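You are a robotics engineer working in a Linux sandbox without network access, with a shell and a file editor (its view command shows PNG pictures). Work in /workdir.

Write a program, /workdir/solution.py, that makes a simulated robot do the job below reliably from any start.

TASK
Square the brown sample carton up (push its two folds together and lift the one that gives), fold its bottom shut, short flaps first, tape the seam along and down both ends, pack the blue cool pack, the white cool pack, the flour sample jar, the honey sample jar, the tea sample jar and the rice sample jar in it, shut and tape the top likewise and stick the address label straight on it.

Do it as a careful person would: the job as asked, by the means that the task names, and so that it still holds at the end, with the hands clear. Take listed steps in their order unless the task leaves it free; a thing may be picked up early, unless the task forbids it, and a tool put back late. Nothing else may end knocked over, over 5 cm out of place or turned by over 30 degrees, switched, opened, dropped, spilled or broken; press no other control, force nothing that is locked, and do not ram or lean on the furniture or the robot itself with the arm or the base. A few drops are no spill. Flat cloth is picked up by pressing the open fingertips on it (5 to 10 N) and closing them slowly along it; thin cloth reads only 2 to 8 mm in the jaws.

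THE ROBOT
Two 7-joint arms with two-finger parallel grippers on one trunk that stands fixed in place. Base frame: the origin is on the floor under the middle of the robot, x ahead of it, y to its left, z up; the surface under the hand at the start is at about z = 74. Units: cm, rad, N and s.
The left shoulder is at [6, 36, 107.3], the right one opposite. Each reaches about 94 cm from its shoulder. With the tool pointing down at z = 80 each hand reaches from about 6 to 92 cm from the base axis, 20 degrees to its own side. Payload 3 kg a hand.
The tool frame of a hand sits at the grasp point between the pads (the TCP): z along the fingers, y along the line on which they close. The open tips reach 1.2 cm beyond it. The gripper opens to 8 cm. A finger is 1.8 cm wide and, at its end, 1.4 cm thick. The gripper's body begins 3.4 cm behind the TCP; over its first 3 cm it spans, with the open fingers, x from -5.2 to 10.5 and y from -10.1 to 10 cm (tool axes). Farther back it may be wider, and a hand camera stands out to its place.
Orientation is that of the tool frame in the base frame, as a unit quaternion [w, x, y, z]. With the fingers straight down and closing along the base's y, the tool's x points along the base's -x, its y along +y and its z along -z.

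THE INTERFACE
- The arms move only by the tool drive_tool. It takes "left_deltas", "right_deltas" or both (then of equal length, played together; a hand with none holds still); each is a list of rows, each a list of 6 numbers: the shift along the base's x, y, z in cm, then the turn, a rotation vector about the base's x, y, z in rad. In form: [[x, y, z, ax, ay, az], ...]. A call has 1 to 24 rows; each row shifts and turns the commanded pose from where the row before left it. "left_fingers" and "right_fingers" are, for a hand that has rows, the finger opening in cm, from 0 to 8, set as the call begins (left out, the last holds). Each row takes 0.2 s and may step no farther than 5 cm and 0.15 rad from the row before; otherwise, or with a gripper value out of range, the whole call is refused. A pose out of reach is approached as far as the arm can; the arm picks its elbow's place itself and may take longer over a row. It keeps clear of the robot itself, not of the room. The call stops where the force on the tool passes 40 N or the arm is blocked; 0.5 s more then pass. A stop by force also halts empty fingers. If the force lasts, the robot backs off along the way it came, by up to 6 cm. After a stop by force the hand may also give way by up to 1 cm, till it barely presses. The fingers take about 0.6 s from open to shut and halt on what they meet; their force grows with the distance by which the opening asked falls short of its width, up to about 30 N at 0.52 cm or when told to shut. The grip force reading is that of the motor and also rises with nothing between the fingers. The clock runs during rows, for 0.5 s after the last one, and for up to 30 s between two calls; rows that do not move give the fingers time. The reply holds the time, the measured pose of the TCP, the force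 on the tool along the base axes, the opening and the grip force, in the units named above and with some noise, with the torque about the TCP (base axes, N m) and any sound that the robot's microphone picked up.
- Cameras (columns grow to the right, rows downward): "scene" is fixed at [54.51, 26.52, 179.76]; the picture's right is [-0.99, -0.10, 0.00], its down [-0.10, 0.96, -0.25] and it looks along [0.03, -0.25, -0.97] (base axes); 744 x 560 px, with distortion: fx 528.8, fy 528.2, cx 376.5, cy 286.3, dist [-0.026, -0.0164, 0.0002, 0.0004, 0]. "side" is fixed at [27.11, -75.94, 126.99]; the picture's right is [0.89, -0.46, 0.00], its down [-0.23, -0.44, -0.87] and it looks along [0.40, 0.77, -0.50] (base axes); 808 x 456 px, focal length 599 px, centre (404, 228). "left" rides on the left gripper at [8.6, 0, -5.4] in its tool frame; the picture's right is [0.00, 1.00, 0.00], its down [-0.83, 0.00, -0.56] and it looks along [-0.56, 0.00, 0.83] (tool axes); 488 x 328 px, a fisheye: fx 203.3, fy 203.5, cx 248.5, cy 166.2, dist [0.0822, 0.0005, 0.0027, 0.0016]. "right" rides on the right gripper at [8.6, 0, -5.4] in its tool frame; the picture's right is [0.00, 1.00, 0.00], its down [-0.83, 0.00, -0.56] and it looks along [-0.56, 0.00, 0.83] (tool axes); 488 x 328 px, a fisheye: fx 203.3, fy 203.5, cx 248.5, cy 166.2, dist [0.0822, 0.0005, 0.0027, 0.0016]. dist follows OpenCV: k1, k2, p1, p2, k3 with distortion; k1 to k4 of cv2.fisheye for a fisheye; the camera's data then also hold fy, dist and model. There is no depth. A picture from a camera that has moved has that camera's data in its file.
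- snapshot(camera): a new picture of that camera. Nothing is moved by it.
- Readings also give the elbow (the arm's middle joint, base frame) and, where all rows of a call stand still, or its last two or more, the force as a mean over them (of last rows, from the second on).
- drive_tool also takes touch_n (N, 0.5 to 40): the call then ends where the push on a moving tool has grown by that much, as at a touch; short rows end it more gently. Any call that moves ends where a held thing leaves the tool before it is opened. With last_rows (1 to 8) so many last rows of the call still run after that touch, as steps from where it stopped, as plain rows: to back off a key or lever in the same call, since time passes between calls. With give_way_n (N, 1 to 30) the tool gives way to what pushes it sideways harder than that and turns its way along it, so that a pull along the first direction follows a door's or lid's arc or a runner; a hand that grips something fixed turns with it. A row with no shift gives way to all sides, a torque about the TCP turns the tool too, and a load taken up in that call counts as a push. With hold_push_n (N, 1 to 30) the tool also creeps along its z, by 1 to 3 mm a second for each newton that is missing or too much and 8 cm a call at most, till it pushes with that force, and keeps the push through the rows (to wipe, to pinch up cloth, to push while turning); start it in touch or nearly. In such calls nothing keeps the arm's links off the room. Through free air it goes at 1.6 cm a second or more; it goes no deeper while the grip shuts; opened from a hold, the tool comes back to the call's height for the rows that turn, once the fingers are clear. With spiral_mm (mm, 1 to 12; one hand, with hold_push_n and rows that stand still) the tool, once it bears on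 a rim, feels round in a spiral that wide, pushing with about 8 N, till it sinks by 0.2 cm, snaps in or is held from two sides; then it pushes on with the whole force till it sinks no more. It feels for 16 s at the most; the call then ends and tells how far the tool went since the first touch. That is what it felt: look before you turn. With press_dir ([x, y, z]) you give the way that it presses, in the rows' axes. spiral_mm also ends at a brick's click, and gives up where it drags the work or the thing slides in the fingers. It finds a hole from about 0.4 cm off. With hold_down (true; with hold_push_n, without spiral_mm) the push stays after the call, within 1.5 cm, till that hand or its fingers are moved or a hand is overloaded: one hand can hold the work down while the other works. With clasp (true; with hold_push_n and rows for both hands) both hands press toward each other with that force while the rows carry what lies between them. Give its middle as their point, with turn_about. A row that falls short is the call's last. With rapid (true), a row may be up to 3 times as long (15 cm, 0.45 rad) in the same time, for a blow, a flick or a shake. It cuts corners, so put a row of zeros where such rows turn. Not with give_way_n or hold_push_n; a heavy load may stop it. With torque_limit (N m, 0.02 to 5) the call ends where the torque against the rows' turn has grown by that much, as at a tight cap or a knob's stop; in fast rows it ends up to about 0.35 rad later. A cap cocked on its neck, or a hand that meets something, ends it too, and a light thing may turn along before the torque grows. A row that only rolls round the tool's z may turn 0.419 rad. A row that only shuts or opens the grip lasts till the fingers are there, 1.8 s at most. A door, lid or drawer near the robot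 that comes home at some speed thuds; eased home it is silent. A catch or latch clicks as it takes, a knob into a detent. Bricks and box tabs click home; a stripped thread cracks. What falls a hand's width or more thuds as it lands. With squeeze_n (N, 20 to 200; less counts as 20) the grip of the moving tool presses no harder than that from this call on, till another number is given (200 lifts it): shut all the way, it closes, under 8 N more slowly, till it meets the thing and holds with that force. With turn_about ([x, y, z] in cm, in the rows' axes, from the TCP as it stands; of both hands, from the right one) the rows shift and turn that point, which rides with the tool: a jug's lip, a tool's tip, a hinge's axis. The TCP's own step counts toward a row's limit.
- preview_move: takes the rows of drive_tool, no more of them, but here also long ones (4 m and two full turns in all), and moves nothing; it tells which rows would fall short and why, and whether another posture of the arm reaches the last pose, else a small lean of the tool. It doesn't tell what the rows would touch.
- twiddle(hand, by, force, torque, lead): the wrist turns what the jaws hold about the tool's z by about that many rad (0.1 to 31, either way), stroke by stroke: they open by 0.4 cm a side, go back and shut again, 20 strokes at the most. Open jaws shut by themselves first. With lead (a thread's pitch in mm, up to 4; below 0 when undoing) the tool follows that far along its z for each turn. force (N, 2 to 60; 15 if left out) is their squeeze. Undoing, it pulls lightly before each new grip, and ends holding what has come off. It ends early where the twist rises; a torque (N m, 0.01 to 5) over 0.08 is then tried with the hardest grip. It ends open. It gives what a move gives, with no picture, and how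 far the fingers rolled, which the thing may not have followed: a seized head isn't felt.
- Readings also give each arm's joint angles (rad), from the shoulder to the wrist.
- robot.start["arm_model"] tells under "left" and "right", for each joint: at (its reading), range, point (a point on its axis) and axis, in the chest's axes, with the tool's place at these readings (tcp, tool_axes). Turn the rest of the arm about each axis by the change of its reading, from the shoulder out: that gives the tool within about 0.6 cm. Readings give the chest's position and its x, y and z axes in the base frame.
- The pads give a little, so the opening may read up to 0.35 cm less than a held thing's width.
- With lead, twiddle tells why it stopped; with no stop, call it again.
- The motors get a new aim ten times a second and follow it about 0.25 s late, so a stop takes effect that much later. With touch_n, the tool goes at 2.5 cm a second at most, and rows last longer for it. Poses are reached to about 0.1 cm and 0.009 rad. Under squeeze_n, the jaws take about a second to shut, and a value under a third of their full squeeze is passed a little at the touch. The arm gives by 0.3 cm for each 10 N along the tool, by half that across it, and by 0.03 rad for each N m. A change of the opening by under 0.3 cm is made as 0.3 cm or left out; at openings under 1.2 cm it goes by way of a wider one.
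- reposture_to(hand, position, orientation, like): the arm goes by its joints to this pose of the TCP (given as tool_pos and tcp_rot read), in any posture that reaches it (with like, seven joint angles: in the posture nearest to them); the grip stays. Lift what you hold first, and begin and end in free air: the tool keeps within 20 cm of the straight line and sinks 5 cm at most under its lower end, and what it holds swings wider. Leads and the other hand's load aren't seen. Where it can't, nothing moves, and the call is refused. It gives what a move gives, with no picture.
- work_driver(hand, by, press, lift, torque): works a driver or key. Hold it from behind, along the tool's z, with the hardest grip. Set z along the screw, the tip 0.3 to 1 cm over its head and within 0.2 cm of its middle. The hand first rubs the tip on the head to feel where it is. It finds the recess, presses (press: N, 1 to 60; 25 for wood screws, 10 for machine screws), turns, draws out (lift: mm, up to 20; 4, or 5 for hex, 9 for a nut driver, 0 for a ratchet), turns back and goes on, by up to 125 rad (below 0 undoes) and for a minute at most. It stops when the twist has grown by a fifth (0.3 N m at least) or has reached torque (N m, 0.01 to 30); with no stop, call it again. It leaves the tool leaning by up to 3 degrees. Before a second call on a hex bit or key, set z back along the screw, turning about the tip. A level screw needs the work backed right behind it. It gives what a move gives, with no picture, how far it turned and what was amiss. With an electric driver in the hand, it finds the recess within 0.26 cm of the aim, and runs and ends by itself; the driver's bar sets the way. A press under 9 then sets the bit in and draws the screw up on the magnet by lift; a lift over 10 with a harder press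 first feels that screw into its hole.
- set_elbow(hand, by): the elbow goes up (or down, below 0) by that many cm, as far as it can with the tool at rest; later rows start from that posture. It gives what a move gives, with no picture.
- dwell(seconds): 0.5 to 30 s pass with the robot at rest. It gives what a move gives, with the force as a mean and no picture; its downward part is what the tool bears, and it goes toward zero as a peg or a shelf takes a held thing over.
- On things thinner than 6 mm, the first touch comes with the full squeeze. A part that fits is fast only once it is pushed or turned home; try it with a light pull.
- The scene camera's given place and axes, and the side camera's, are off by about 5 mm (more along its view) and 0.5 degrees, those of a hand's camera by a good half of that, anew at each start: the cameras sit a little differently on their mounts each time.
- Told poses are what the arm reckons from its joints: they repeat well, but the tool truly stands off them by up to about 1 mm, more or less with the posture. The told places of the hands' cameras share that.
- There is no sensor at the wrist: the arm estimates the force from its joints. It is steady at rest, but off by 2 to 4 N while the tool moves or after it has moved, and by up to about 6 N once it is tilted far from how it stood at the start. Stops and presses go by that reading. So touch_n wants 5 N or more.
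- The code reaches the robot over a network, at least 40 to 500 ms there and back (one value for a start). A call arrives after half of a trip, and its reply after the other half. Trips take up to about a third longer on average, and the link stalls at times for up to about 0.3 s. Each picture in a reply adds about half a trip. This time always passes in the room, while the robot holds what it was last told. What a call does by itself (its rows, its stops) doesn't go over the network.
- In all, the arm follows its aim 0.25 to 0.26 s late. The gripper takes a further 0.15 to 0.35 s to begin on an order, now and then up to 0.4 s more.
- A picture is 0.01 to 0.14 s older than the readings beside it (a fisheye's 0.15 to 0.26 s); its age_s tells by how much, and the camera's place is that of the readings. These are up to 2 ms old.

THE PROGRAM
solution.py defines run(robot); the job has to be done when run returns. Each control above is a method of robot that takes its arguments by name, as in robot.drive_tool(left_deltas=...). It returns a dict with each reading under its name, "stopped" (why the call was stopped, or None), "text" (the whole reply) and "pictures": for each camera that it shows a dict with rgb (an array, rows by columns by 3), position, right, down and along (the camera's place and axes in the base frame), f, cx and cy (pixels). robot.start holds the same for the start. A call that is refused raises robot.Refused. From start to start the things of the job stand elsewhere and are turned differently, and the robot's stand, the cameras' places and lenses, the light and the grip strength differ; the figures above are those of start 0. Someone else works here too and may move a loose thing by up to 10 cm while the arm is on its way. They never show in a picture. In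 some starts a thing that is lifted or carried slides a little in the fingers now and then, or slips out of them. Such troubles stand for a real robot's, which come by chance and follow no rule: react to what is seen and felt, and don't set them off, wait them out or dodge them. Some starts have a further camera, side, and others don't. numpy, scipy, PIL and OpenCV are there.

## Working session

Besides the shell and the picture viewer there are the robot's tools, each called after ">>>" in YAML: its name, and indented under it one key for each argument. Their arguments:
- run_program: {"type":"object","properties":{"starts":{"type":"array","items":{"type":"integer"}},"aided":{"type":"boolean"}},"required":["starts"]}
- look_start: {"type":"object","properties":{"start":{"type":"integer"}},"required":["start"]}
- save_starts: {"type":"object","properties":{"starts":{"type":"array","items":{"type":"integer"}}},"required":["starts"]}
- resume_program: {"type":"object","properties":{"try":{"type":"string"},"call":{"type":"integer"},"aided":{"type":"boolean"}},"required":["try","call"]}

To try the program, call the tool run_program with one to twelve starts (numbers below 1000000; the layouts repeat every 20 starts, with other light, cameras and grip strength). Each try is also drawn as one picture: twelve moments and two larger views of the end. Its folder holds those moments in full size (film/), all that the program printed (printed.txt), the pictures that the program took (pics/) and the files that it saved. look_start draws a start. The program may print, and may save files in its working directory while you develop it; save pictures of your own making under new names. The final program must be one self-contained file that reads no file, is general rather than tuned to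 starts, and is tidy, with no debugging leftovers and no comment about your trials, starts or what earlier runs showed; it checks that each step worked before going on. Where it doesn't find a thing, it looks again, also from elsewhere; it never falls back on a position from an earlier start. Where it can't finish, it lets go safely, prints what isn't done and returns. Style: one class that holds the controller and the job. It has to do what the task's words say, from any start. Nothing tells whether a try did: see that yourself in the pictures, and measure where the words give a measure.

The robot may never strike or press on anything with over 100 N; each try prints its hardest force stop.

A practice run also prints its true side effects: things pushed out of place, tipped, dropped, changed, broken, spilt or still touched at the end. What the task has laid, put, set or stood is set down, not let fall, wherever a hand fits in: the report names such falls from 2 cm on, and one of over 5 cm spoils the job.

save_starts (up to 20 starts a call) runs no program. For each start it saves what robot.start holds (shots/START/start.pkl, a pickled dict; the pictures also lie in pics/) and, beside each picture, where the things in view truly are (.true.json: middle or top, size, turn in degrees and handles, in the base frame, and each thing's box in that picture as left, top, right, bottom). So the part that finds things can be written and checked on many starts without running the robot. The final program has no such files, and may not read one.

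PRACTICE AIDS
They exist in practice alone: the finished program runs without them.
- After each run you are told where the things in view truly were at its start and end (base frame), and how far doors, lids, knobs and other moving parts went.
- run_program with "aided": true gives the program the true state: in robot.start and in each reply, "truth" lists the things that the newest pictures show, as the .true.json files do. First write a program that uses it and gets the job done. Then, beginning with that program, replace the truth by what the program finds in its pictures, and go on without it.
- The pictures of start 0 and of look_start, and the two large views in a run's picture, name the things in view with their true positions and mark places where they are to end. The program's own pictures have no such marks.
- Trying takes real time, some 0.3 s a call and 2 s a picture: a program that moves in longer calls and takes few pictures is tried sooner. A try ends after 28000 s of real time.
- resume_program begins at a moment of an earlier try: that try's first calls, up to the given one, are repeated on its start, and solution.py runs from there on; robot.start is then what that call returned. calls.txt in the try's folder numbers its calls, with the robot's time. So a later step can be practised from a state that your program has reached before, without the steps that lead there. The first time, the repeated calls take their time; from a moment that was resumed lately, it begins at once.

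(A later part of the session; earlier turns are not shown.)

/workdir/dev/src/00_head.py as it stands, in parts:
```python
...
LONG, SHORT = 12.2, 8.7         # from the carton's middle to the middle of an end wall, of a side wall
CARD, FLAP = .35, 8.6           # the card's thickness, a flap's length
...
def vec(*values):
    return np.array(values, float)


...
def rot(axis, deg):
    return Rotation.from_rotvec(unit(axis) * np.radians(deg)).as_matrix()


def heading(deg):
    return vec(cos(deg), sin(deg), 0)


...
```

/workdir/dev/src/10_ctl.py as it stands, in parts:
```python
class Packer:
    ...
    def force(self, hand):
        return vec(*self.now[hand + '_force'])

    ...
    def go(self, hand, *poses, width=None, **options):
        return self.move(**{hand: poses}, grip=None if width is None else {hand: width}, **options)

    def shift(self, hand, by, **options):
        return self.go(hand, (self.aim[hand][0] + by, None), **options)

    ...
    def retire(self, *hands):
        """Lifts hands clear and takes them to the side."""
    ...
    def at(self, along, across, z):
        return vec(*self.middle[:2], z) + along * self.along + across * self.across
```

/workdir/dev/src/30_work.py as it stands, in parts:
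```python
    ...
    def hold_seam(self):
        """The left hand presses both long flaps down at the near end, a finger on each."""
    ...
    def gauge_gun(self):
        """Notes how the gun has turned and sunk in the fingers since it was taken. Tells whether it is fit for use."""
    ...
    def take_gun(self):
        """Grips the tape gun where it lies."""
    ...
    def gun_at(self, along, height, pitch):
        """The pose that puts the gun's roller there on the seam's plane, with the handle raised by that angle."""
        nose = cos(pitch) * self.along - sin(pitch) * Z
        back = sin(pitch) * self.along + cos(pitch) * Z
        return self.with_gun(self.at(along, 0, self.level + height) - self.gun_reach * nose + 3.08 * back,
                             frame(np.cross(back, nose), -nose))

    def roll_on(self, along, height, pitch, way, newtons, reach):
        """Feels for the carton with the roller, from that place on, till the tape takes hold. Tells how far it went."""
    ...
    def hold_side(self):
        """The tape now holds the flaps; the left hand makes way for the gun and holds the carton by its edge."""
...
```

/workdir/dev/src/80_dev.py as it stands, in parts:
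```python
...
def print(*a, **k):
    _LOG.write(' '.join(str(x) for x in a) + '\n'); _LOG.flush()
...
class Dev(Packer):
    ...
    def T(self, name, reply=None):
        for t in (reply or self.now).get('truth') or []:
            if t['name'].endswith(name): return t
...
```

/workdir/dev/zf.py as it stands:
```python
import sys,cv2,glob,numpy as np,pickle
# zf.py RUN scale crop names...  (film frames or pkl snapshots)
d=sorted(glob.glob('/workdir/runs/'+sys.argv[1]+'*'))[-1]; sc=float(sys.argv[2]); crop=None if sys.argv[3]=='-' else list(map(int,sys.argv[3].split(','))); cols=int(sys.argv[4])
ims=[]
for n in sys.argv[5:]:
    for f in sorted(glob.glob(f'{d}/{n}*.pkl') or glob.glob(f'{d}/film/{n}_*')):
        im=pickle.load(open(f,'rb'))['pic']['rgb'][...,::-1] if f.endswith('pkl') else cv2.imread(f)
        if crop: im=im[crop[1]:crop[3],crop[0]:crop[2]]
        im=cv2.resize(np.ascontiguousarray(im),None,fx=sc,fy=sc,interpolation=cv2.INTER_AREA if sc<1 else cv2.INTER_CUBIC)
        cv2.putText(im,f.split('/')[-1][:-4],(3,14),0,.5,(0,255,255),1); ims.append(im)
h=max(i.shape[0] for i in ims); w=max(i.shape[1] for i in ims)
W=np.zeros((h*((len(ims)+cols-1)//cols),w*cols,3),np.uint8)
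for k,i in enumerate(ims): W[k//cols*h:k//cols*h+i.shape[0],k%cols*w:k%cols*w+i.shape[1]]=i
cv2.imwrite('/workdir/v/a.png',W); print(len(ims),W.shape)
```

```bash
cd /workdir/dev; ./sm 3 'stopped|leant|of reach|thud|crack|BAD|TROUBLE|Error|MOVED|Mishap|note rips|elb|!q[^4]'; ./lf 059_start12 tape 260 | sed -n 14,30p | sed -E 's/ (fb|kb|lb|rb)=[0-9]+//g; s/C\[[^ ]*//'
```

```text
## 059_start12 last tape maxoff 0.6
   [151] 305s tape R[68.4,-37.4,107.7] F[1,1,-4] w2.2g22 G[-3.7,1.7,-0.0]t67 | right hand out of reach,approached as far as the arm can: row 19 (row 19: the arm is stretched
   Mishap: a pose is out of reach
   [156] 313s tape R[68.4,-37.4,107.8] F[1,2,-5] w2.2g22 G[-3.6,1.7,0.0]t67 | right hand out of reach,approached as far as the arm can: row 1 (row 1: the arm is stretched; s
   Mishap: a pose is out of reach
   [161] 320s tape R[68.4,-37.4,107.8] F[0,2,-6] w2.2g22 G[-3.6,1.7,0.1]t67 | right hand out of reach,approached as far as the arm can: row 1 (row 1: the arm is stretched; s
   Mishap: a pose is out of reach
   [166] 328s tape R[68.4,-37.5,107.8] F[1,2,-6] w2.2g22 G[-3.7,1.7,-0.0]t67 | right hand out of reach,approached as far as the arm can: row 1 (row 1: the arm is stretched; 
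   Mishap: a pose is out of reach
   TROUBLE a pose is out of reach
## 059_start3 last tape maxoff 0.5
   [141] 268s tape R[68.4,-36.8,108.2] F[1,4,-8] w2.2g23 G[-3.1,1.7,-0.0]t69 | right hand out of reach,approached as far as the arm can: row 19 (row 19: the arm is stretched
   Mishap: a pose is out of reach
   [146] 276s tape R[68.4,-36.9,108.2] F[0,1,-5] w2.2g23 G[-3.1,1.7,-0.1]t69 | right hand out of reach,approached as far as the arm can: row 1 (row 1: the arm is stretched; 
   Mishap: a pose is out of reach
   [151] 282s tape R[68.4,-36.9,108.2] F[0,1,-6] w2.2g23 G[-3.1,1.8,-0.1]t69 | right hand out of reach,approached as far as the arm can: row 1 (row 1: the arm is stretched; 
   Mishap: a pose is out of reach
   [156] 289s tape R[68.5,-37.0,108.2] F[-1,1,-6] w2.2g23 G[-3.1,1.7,-0.0]t69 | right hand out of reach,approached as far as the arm can: row 1 (row 1: the arm is stretched;
   Mishap: a pose is out of reach
   TROUBLE a pose is out of reach
## 059_start6 last flip maxoff 0.6
   survey  note spot tape gun 0.45 [ 51.1 -51.2 -3. ] err [-0.7 1.1 -2. ] BAD
   square  note spot flat carton 0.46 [ 43.4 -19.6 5.3] err [-0.5 1.2 -0.7] BAD
   square  note spot flat carton 0.47 [ 43.4 -23.3 6.1] err [-0.6 1.2 -0.9] BAD
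   [141] 264s tape L[42.3,-24.5,94.8] F[0,2,10] w5.9 !q7:1.90 G[-4.1,1.7,-0.0]t0
   [142] 265s tape L[42.3,-24.5,94.6] F[0,2,11] w5.9 !q7:1.90 G[-4.1,1.7,-0.0]t0
   [143] 266s tape L[42.3,-24.5,94.4] F[1,1,10] w5.9 !q7:1.90 G[-4.1,1.7,-0.0]t0
   [144] 267s tape L[42.3,-24.5,94.2] F[0,2,11] w5.9 !q7:1.90 G[-4.1,1.7,-0.0]t0
   [145] 268s tape L[42.4,-24.5,94.1] F[1,2,13] w5.9 !q7:1.90 G[-4.1,1.7,-0.0]t0
   [146] 269s tape L[42.4,-24.5,94.1] F[0,3,15] w5.9 !q7:1.90 G[-4.1,1.7,-0.0]t0
   [147] 270s tape L[42.4,-24.5,94.1] F[0,2,17] w5.9 !q7:1.90 G[-4.1,1.7,-0.0]t0
   [148] 271s tape L[42.4,-24.5,94.1] F[0,3,18] w5.9 !q7:1.90 G[-4.1,1.7,-0.0]t0
   [149] 272s tape L[42.4,-24.5,94.1] F[0,3,20] w5.9 !q7:1.90 G[-4.1,1.7,-0.0]t0
   tape  note rips far 2 0.6
   [171] 308s tape L[42.3,-24.4,95.0] F[0,2,1] w6.0 !q7:1.89 G[-4.1,1.8,0.1]t90
   tape  note rips top 8 1.0
   tape    note gauge [-0.03 -3.44 -0.55] -0.34634906361999374
   tape  note rips near 0 0 0.2
   [221] 402s flip L[38.2,-8.5,109.6] F[-2,0,-1] w3.0 !q5:2.86 R[54.2,-34.9,109.4] F[-2,-1,5] w3.0 | left hand out of reach,approached as far as the arm can: row 14 (row 14:
   Mishap: a pose is out of reach
   [222] 404s flip L[38.2,-8.5,109.6] F[-2,-1,-1] w3.0 !q5:2.86 R[54.2,-35.0,109.4] F[-2,-1,5] w3.0
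   [223] 406s flip L[38.2,-8.5,109.6] F[-2,-1,-1] w3.0 !q5:2.86
   [224] 407s flip L[36.4,-6.2,110.0] F[-2,-1,-1] w3.0 !q5:2.84
   [225] 407s flip L[36.4,-6.3,110.0] F[-3,-1,-1] w3.0 !q5:2.84
   [238] 437s flip L[38.2,-8.6,109.6] F[-3,0,-2] w3.0 !q5:2.86 R[54.2,-34.9,109.5] F[-2,1,7] w3.0 | left hand out of reach,approached as far as the arm can: row 14 (row 14: 
   Mishap: a pose is out of reach
   [239] 440s flip L[38.2,-8.6,109.6] F[-3,0,-2] w3.0 !q5:2.86 R[54.2,-34.9,109.4] F[-2,1,6] w3.0
   [240] 441s flip L[38.2,-8.6,109.6] F[-3,0,-2] w3.0 !q5:2.86
   [241] 442s flip L[36.3,-6.2,110.0] F[-3,0,-2] w3.0 !q5:2.84
   [242] 443s flip L[36.3,-6.2,110.0] F[-4,0,-2] w3.0 !q5:2.84
   [255] 473s flip L[38.2,-8.6,109.5] F[-4,-1,-1] w3.0 !q5:2.85 R[54.3,-34.8,109.6] F[-2,-2,7] w3.0 | left hand out of reach,approached as far as the arm can: row 14 (row 14
   Mishap: a pose is out of reach
   [256] 475s flip L[38.2,-8.6,109.5] F[-3,-1,-1] w3.0 !q5:2.85 R[54.3,-34.8,109.6] F[-2,-2,7] w3.0
   [257] 477s flip L[38.2,-8.6,109.5] F[-3,-1,-1] w3.0 !q5:2.85
   [258] 478s flip L[36.4,-6.3,109.9] F[-3,-2,-1] w3.0 !q5:2.83
   [259] 478s flip L[36.4,-6.3,109.9] F[-3,-2,-1] w3.0 !q5:2.84
   [272] 508s flip L[38.2,-8.6,109.6] F[-2,-2,-1] w3.0 !q5:2.86 R[54.2,-34.9,109.5] F[-3,-1,5] w3.0 | left hand out of reach,approached as far as the arm can: row 14 (row 14
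   Mishap: a pose is out of reach
   TROUBLE a pose is out of reach
144 L[50.2,-24.4,94.3] F[0,-2,9] w5.8  G[-3.8,1.8,0.1]t0
145 L[50.2,-24.5,94.2] F[0,-1,12] w5.8  G[-3.8,1.8,0.1]t0
146 L[50.2,-24.5,94.2] F[-1,0,14] w5.8  G[-3.8,1.8,0.0]t0
147 L[50.2,-24.5,94.2] F[0,0,17] w5.8  G[-3.7,1.8,0.0]t0
148 L[50.2,-24.5,94.2] F[-1,0,17] w5.8  G[-3.7,1.8,0.0]t0
149 L[50.2,-24.6,94.2] F[0,0,18] w5.8  G[-3.8,1.8,0.0]t0
150 R[56.8,-66.2,79.9] F[0,0,-6] w2.2g22  G[-3.7,1.8,0.0]t0
151 R[68.4,-37.4,107.7] F[1,1,-4] w2.2g22  G[-3.7,1.7,-0.0]t67 | right hand out of reach,approached as far as the arm can: row 19 (row 19: the arm is stretched; short by 1.9 cm and 0.08 rad)
Mishap: a pose is out of reach
152 L[50.2,-24.6,94.2] F[0,-1,19] w5.8 R[68.3,-37.3,107.8] F[1,1,-3] w2.2g22  G[-3.6,1.7,0.0]t67
153 L[50.2,-24.6,94.2] F[0,-1,19] w5.8  G[-3.6,1.7,0.0]t67
154 L[49.8,-24.6,96.0] F[0,1,1] w6.0  G[-3.7,1.7,0.0]t67
155 L[49.8,-24.6,106.0] F[0,0,-1] w6.0  G[-3.7,1.7,0.0]t67
156 R[68.4,-37.4,107.8] F[1,2,-5] w2.2g22  G[-3.6,1.7,0.0]t67 | right hand out of reach,approached as far as the arm can: row 1 (row 1: the arm is stretched; short by 1.4 cm and 0.0 rad)
Mishap: a pose is out of reach
157 L[49.8,-24.6,106.0] F[0,0,0] w6.0 R[68.4,-37.4,107.8] F[1,2,-5] w2.2g22  G[-3.6,1.7,0.0]t67
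158 L[49.8,-24.6,106.0] F[0,0,0] w6.0  G[-3.6,1.7,0.0]t67
```

```bash
cd /workdir/dev; ./lf 059_start6 tape 200 | sed -n '23,85p' | sed -E 's/ (fb|kb|lb|rb)=[0-9]+//g; s/C\[([^]]*)\][^ ]*//' | grep -v " L\[" | cut -c1-110; python3 zf.py 059_start6 3 120,0,370,200 2 $(ls ../runs/059_start6/*_tape_right.pkl | tail -2 | xargs -n1 basename | cut -c1-3)
```

```text
   note gauge [ 0.   -0.3   0.11] -0.08
154 R[64.2,-10.6,106.6] F[-4,0,2] w2.2g28  G[-4.0,1.8,0.1]t90
155 R[63.3,-11.1,106.5] F[-2,0,2] w2.2g28  G[-4.0,1.8,0.0]t90
156 R[63.1,-11.2,106.5] F[-3,-1,2] w2.2g28  G[-4.0,1.8,0.1]t91
157 R[62.9,-11.3,106.5] F[-2,0,2] w2.2g28  G[-4.0,1.8,0.0]t90
158 R[62.7,-11.5,106.5] F[-2,0,2] w2.2g29  G[-4.0,1.7,0.1]t91
159 R[62.6,-11.6,106.5] F[-3,0,3] w2.2g27  G[-4.0,1.8,0.1]t90
160 R[62.4,-11.6,106.5] F[-3,-1,4] w2.2g28  G[-4.0,1.8,0.0]t90
161 R[62.2,-11.8,106.5] F[-3,0,3] w2.2g28  G[-4.0,1.8,0.1]t90
162 R[62.1,-11.9,106.5] F[-1,0,2] w2.2g28  G[-4.0,1.7,0.1]t91
163 R[62.0,-11.9,106.5] F[0,0,2] w2.2g28  G[-4.0,1.7,0.1]t90
164 R[61.8,-12.0,106.6] F[1,1,1] w2.2g28  G[-4.0,1.8,0.1]t91 | ~rip
165 R[61.4,-12.4,112.9] F[-1,1,1] w2.2g28  G[-4.1,1.7,0.1]t90 | ~rip
   note rips far 2 0.6
   note gauge [-0.    0.02 -0.  ] -0.01
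167 R[60.7,-12.8,112.8] F[-1,0,4] w2.2g28  G[-4.1,1.8,0.0]t90
168 R[60.7,-12.8,112.5] F[-1,0,4] w2.2g28  G[-4.0,1.7,0.0]t90
169 R[60.7,-12.8,112.5] F[-1,1,11] w2.2g28  G[-4.1,1.7,0.1]t90 | ~rip
170 R[55.3,-16.1,112.4] F[-1,0,13] w2.2g28  G[-4.1,1.8,0.1]t90 | ~rip,rip
180 R[35.9,-28.2,109.7] F[-1,0,8] w2.2g28  G[-4.0,2.0,-0.0]t90 | ~rip,rip,rip
181 R[28.7,-32.7,107.6] F[-1,0,7] w2.2g28  G[-4.0,1.9,0.0]t90 | ~rip,rip
   note rips top 8 1.0
182 R[22.9,-36.3,102.0] F[-1,0,1] w2.2g28  G[-4.1,1.7,-0.0]t89
   note gauge [-0.03 -3.44 -0.55] -0.34
184 R[23.6,-35.6,102.0] F[-3,-3,0] w2.2g29  G[-4.1,1.7,-0.0]t91
185 R[23.8,-35.5,101.9] F[-4,-2,0] w2.2g28  G[-4.2,1.7,-0.0]t91
186 R[24.0,-35.4,102.0] F[-4,-2,0] w2.2g28  G[-4.1,1.8,-0.1]t91
187 R[24.2,-35.2,101.9] F[-3,-1,0] w2.2g28  G[-4.2,1.8,-0.1]t91
188 R[24.3,-35.2,101.9] F[-7,-3,0] w2.2g28  G[-4.1,1.8,-0.1]t91
189 R[24.3,-35.0,102.0] F[-8,-5,1] w2.2g28  G[-4.2,1.8,-0.1]t91
190 R[24.6,-35.0,102.0] F[-8,-5,1] w2.2g28  G[-4.1,1.6,-0.1]t91
191 R[24.7,-34.8,102.0] F[-9,-5,1] w2.2g28  G[-4.2,1.6,-0.1]t91
192 R[25.3,-34.4,98.4] F[-9,-5,3] w2.4g27  G[-4.2,1.4,-0.2]t91
   note rips near 0 0 0.2
193 R[28.2,-32.7,102.5] F[-4,-1,-1] w2.4g28  G[-4.2,1.3,-0.1]t92
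194 R[29.1,-32.1,103.3] F[-4,-1,0] w2.4g28  G[-4.2,1.4,-0.1]t92
195 R[29.7,-31.6,103.8] F[-4,0,2] w2.4g28  G[-4.2,1.4,-0.0]t92
196 R[30.4,-31.3,104.3] F[-4,-1,1] w2.4g28  G[-4.2,1.4,-0.1]t92
197 R[31.1,-30.8,104.8] F[-4,-2,1] w2.4g28  G[-4.2,1.4,-0.1]t92
198 R[31.9,-30.4,105.2] F[-4,-2,2] w2.3g28  G[-4.2,1.4,-0.0]t92
199 R[32.6,-29.9,105.6] F[-5,-3,3] w2.3g28  G[-4.1,1.4,-0.1]t92 | ~snap
200 R[28.9,-32.3,115.2] F[-2,-2,0] w2.3g28  G[-4.1,1.6,-0.1]t92
201 R[43.4,-44.4,115.1] F[-2,1,1] w2.3g28  G[-4.2,1.6,-0.1]t92
203 R[43.8,-66.0,85.1] F[0,0,-3] w2.2g28  G[-4.2,1.8,0.0]t1 lw=89
204 R[43.8,-66.0,77.2] F[0,-1,-2] w2.2g28  G[-4.2,1.8,-0.0]t1 lw=89
205 R[43.8,-66.0,77.1] F[0,0,1] w5.2  lw=89
206 R[43.8,-66.0,97.1] F[0,0,2] w5.2  lw=89
207 R[43.8,-66.0,106.1] F[-1,1,0] w5.2  lw=89
209 R[47.1,-63.2,100.0] F[-1,0,3] w8.0  lw=89
   note spot tape gun 0.56 [ 51.  -62.8  -0.6] err [-0.4  0.4 -0.6] 
2 (600, 1500, 3)
```

View /workdir/v/a.png

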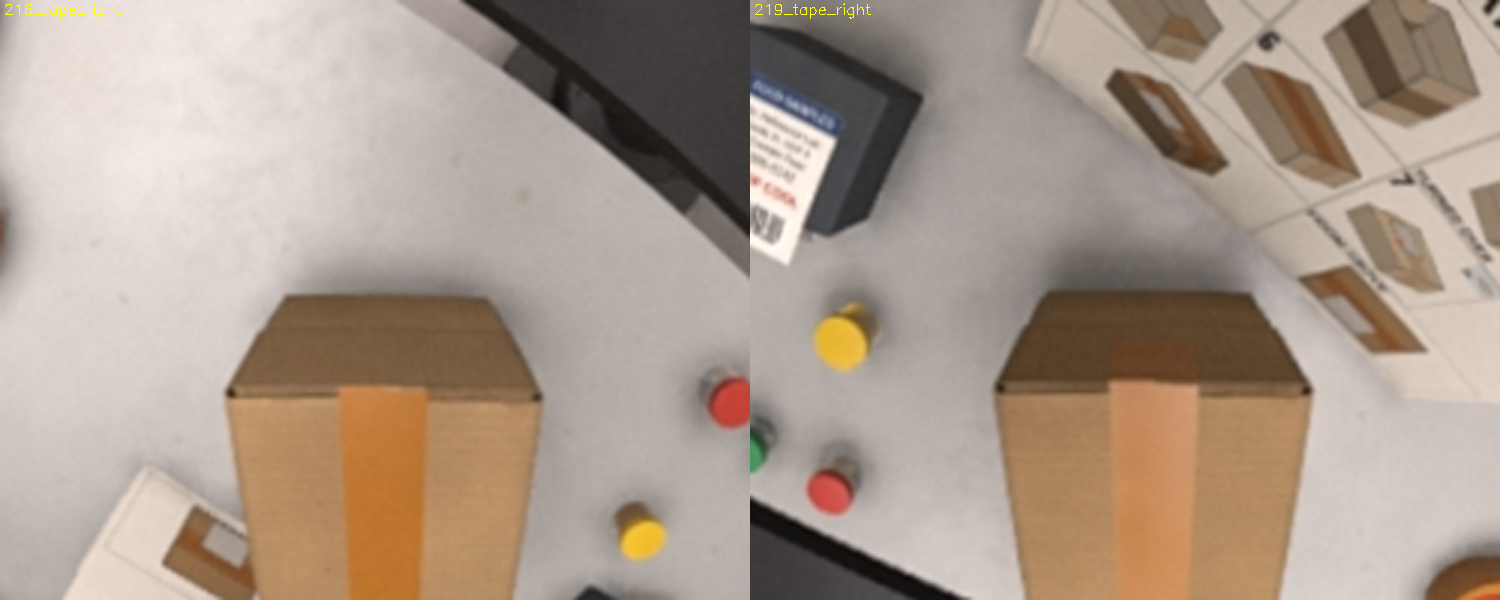

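```bash
cd /workdir/dev; cat > xt.py <<'E'

def tape_seam(self):
    end = LONG + CARD / 2
    self.retire('right')
    self.take_gun()
    self.hold_seam()
    self.shift('right', 3 * Z, step=1)
    p, axes = self.gun_at(6, 4, 86)
    self.go('right', (vec(min(self.aim['right'][0][0], 56), -54, 88), None), (p - 18 * self.across, axes),
            self.gun_at(end + 4, 4, 86), step=3, turn=.1)
    self.gauge_gun()
    self.go('right', self.gun_at(end + 4, 4, 86), self.gun_at(end + 3.5, -4.5, 86), step=3, turn=.1)
    far = end + 2.4 - self.roll_on(end + 2.4, -4.5, 86, -self.along, 5.5, 2.1)
    self.go('right', self.gun_at(far - .3, -4.5, 86), self.gun_at(far - .9, -.4, 86), self.gun_at(far - .2, .9, 86),
            self.gun_at(far - .4, 1.8, 86), step=.5)
    self.gauge_gun()
    top = 1.45 - self.roll_on(end - .6, 1.7, 86, -Z, 7, 2)
    self.go('right', self.gun_at(end - .6, top, 86), self.gun_at(end - 3, top, 88), self.gun_at(end - 7.6, top, 88), step=.6)
    self.hold_side()
    self.gun_reach += top - .87
    near = -end - .8
    self.go('right', *[self.gun_at(*spot) for spot in ((0, .75, 70), (-6, .55, 52), (near + 1, .4, 40))], step=1, turn=.06)
    self.go('right', *[self.gun_at(*spot) for spot in ((near - .7, .4, 40), (near - 1.9, .3, 40), (near - 2.2, -.8, 22))], step=.5, turn=.06)
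    keep = self.gun_turn, self.gun_sunk
    self.gauge_gun()
    def pose(a, h, pitch, lat, yaw):
        p, axes = self.gun_at(a, h, pitch); c = self.at(a, 0, self.level + h)
        return c + rot(Z, yaw) @ (p - c) + lat * self.across, rot(Z, yaw) @ axes
    h = -1.2
    for k, (pitch, lat, yaw) in enumerate([(22, 0, 0), (22, 0, 0), (22, .8, 0), (22, -.8, 0), (22, 0, 3), (22, 0, -3), (32, 0, 0), (40, 0, 0), (40, .8, 0), (40, -.8, 0), (40, 0, 3), (40, 0, -3)]):
        if k == 1: self.gun_turn, self.gun_sunk = keep
        self.go('right', pose(near - 1.5, h, pitch, lat, yaw), (None, None), (None, None), step=.5, turn=.05)
        rest = self.force('right'); self.heard = ''; fs = []
        for a in np.arange(-.9, 1.3, .3):
            self.go('right', pose(near + a, h, pitch, lat, yaw), (None, None), (None, None))
            fs.append(round((rest - self.force('right')) @ self.along, 1))
            if 'rip' in self.heard or fs[-1] > 8.5: break
        g = self.T('gun'); b = self.T('inside'); d = vec(*g['centre']) - vec(*b['top'])
        print('X', pitch, lat, yaw, 'h', h, np.array(fs), self.heard, 'gun across', round(d @ heading(b['yaw'] - 90), 1), g['yaw'], g['tilt'], b['yaw'])
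        self.go('right', pose(near - 1.5, h, pitch, lat, yaw), step=.5)
        if 'rip' in self.heard: h -= 1.8
        if h < -5: break
    self.go('right', self.gun_at(near - 4, -4.4, 40), self.gun_at(near - 4, 5, 40), step=1.5)
    self.shift('right', -18 * self.across + 6 * self.along)
    self.shift('left', 3 * Z, step=1.5)
Dev.tape_seam = tape_seam
E
./b notruth from=059_start6:tape until=tape x=xt.py
```

```text
resume 059_start6 call 130
```

>>> resume_program:
  try: "059_start6"
  call: 130
  aided: true

```text
start 6: the program ran to its end; ended at 531 s after 195 calls; force stops 0; side effects: none; picture: runs/060_start6/film.png
truly, at the start (base frame, cm): brown sample carton middle [43.0, -12.3, 74.2], turned -84.0 degrees; blue cool pack middle [53.6, 31.8, 75.2], turned -148.0 degrees; brown sample carton inside top [38.6, -12.7, 82.8], turned -84.0 degrees; white cool pack middle [35.4, 30.0, 75.2], turned -103.0 degrees; flour sample jar middle [29.1, 2.9, 76.0], turned 32.0 degrees; honey sample jar middle [44.6, 6.3, 76.0], turned -131.0 degrees; tea sample jar middle [28.9, 12.4, 76.0], turned 73.0 degrees; rice sample jar middle [32.7, 22.1, 76.0], turned 178.0 degrees; address label middle [56.3, 14.7, 81.5], turned -92.0 degrees; brown sample carton back top flap middle [54.1, -28.2, 75.2], turned to 0.0 degrees (shut 90.0, open 0.0); label feeder middle [58.9, 14.6, 77.7], turned -92.0 degrees; brown sample carton front top flap middle [52.4, -11.3, 74.2], turned to 0.0 degrees (shut 90.0, open 0.0); brown sample carton left top flap middle [51.6, -7.8, 74.9], turned to 0.0 degrees (shut 90.0, open 0.0); brown sample carton back wall middle [44.8, -29.2, 75.2], turned to 178.0 degrees (shut 90.0, open 0.0); brown sample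 carton right top flap middle [54.1, -31.7, 74.5], turned to -0.0 degrees (shut 90.0, open 0.0); leaflet middle [77.1, -18.9, 87.3], turned -98.0 degrees
truly, at the end (base frame, cm): brown sample carton middle [45.0, -13.1, 87.6], turned -148.0 degrees; blue cool pack middle [53.6, 31.8, 75.2], turned -148.0 degrees; brown sample carton inside top [49.7, -20.4, 92.1], turned -148.0 degrees; white cool pack middle [35.4, 30.0, 75.2], turned -103.0 degrees; flour sample jar middle [29.1, 2.9, 76.0], turned 32.0 degrees; honey sample jar middle [44.6, 6.3, 76.0], turned -131.0 degrees; tea sample jar middle [28.9, 12.4, 76.0], turned 73.0 degrees; rice sample jar middle [32.7, 22.1, 76.0], turned 178.0 degrees; address label middle [56.3, 14.7, 81.5], turned -92.0 degrees; brown sample carton back bottom flap middle [51.9, -24.2, 92.8], turned to 89.2 degrees (shut 90.0, open 0.0); brown sample carton right bottom flap middle [43.0, -24.8, 92.3], turned to 89.7 degrees (shut 90.0, open 0.0); brown sample carton back wall middle [54.2, -27.9, 87.6], turned to 90.8 degrees (shut 90.0, open 0.0); brown sample carton right wall middle [39.3, -27.1, 87.6], turned to 89.2 degrees (shut 90.0, open 0.0); brown sample carton front bottom flap middle [47.4, -16.8, 92.7], turned to 89.9 degrees (shut 90.0, open 0.0); label feeder middle [58.9, 14.6, 77.7], turned -92.0 degrees; red tape gun middle [47.5, -64.5, 76.9], turned 0.0 degrees
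truly, parts that move: brown sample carton back top flap turns from 90 (shut) to 0 (open) degrees: 0 at the start, -0.1 to 1.1 on the way, 1.1 at the end; brown sample carton front top flap turns from 90 (shut) to 0 (open) degrees: 0 at the start, -0.7 to 1 on the way, -0 at the end; brown sample carton left top flap turns from 90 (shut) to 0 (open) degrees: 0 at the start, 0 to 0 on the way, 0 at the end; brown sample carton back wall turns from 90 (shut) to 0 (open) degrees: 178 at the start, 45 to 178 on the way, 90.8 at the end; brown sample carton right top flap turns from 90 (shut) to 0 (open) degrees: -0 at the start, -0 to -0 on the way, -0 at the end; brown sample carton right wall turns from 90 (shut) to 0 (open) degrees: 2 at the start, 2 to 135 on the way, 89.2 at the end; brown sample carton right bottom flap turns from 90 (shut) to 0 (open) degrees: -0 at the start, -0 to 146.1 on the way, 89.7 at the end; brown sample carton back bottom flap turns from 90 (shut) to 0 (open) degrees: 0 at the start, -0.1 to 90.3 on the way, 89.2 at the end
```

```bash
cd /workdir/dev; grep -E "^X|note|Mishap|Error" ../runs/060_start6/log.txt | cut -c1-150;  python3 zf.py 060_start6 2 120,0,370,200 2 $(ls ../runs/060_start6/*_tape_right.pkl | tail -2 | xargs -n1 basename | cut -c1-3)
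```

```text
   note spot tape gun 0.54 [ 51.1 -62.9  -0.7] err [-0.3  0.5 -0.7] 
   note gauge [0.01 0.35 0.19] -0.00875485180988006
   note gauge [-0.    0.62 -0.1 ] 0.04894198476514245
   note gauge [-0.04 -2.25 -0.78] -0.22714278685442996
X 22 0 0 h -1.2 [ 0.2 -0.3  3.8  5.7  6.6  6.8  7.4  7.3]  gun across 1.2 34.0 91 -148.0
X 22 0 0 h -1.2 [0.9 1.3 1.7 2.2 2.  1.  3.6 7.7] heard: rip gun across 0.8 31.0 89 -148.0
X 22 0.8 0 h -3.0 [1.  0.8 1.1 1.3 1.5 2.  4.4] heard: rip gun across 1.6 31.0 89 -148.0
X 22 -0.8 0 h -4.8 [0.8 1.1 1.6 1.3 2.1 2.3 5.6 8.1]  gun across -0.0 31.0 89 -148.0
X 22 0 3 h -4.8 [2.4 2.7 2.7 2.9 2.3 1.7 4.7 8.7]  gun across 0.3 34.0 89 -148.0
X 22 0 -3 h -4.8 [ 0.2  0.6  0.7  0.6  0.3 -0.3  0.7  5.4]  gun across 1.4 28.0 89 -148.0
X 32 0 0 h -4.8 [ 0.5  0.1  0.1  0.8  0.4  0.7  0.4 -0.4]  gun across 0.8 31.0 89 -148.0
X 40 0 0 h -4.8 [0.6 1.  1.6 1.6 1.5 1.3 1.2 1.1]  gun across 0.8 30.0 89 -148.0
X 40 0.8 0 h -4.8 [1.  1.1 1.2 1.1 0.  0.2 0.7 0.5]  gun across 1.7 30.0 89 -148.0
X 40 -0.8 0 h -4.8 [0.2 0.2 0.2 1.3 1.4 0.6 0.3 0.3]  gun across 0.1 30.0 89 -148.0
X 40 0 3 h -4.8 [ 0.7 -0.2 -0.8 -1.1 -0.9 -0.9 -0.3 -0. ]  gun across 0.4 33.0 89 -148.0
X 40 0 -3 h -4.8 [1.9 1.5 0.6 1.3 1.4 0.9 1.4 1.8]  gun across 1.3 28.0 89 -148.0
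   note spot tape gun 0.55 [ 50.7 -63.    0.1] err [-0.3  0.5  0.1] 
   note carton 0.49 [ 0.35 -0.44  0.29] [array([ 0.28, -0.54,  0.32]), array([ 0.42, -0.34,  0.27])] true [ 0.6 -0.4  0. ]
2 (400, 1000, 3)
```

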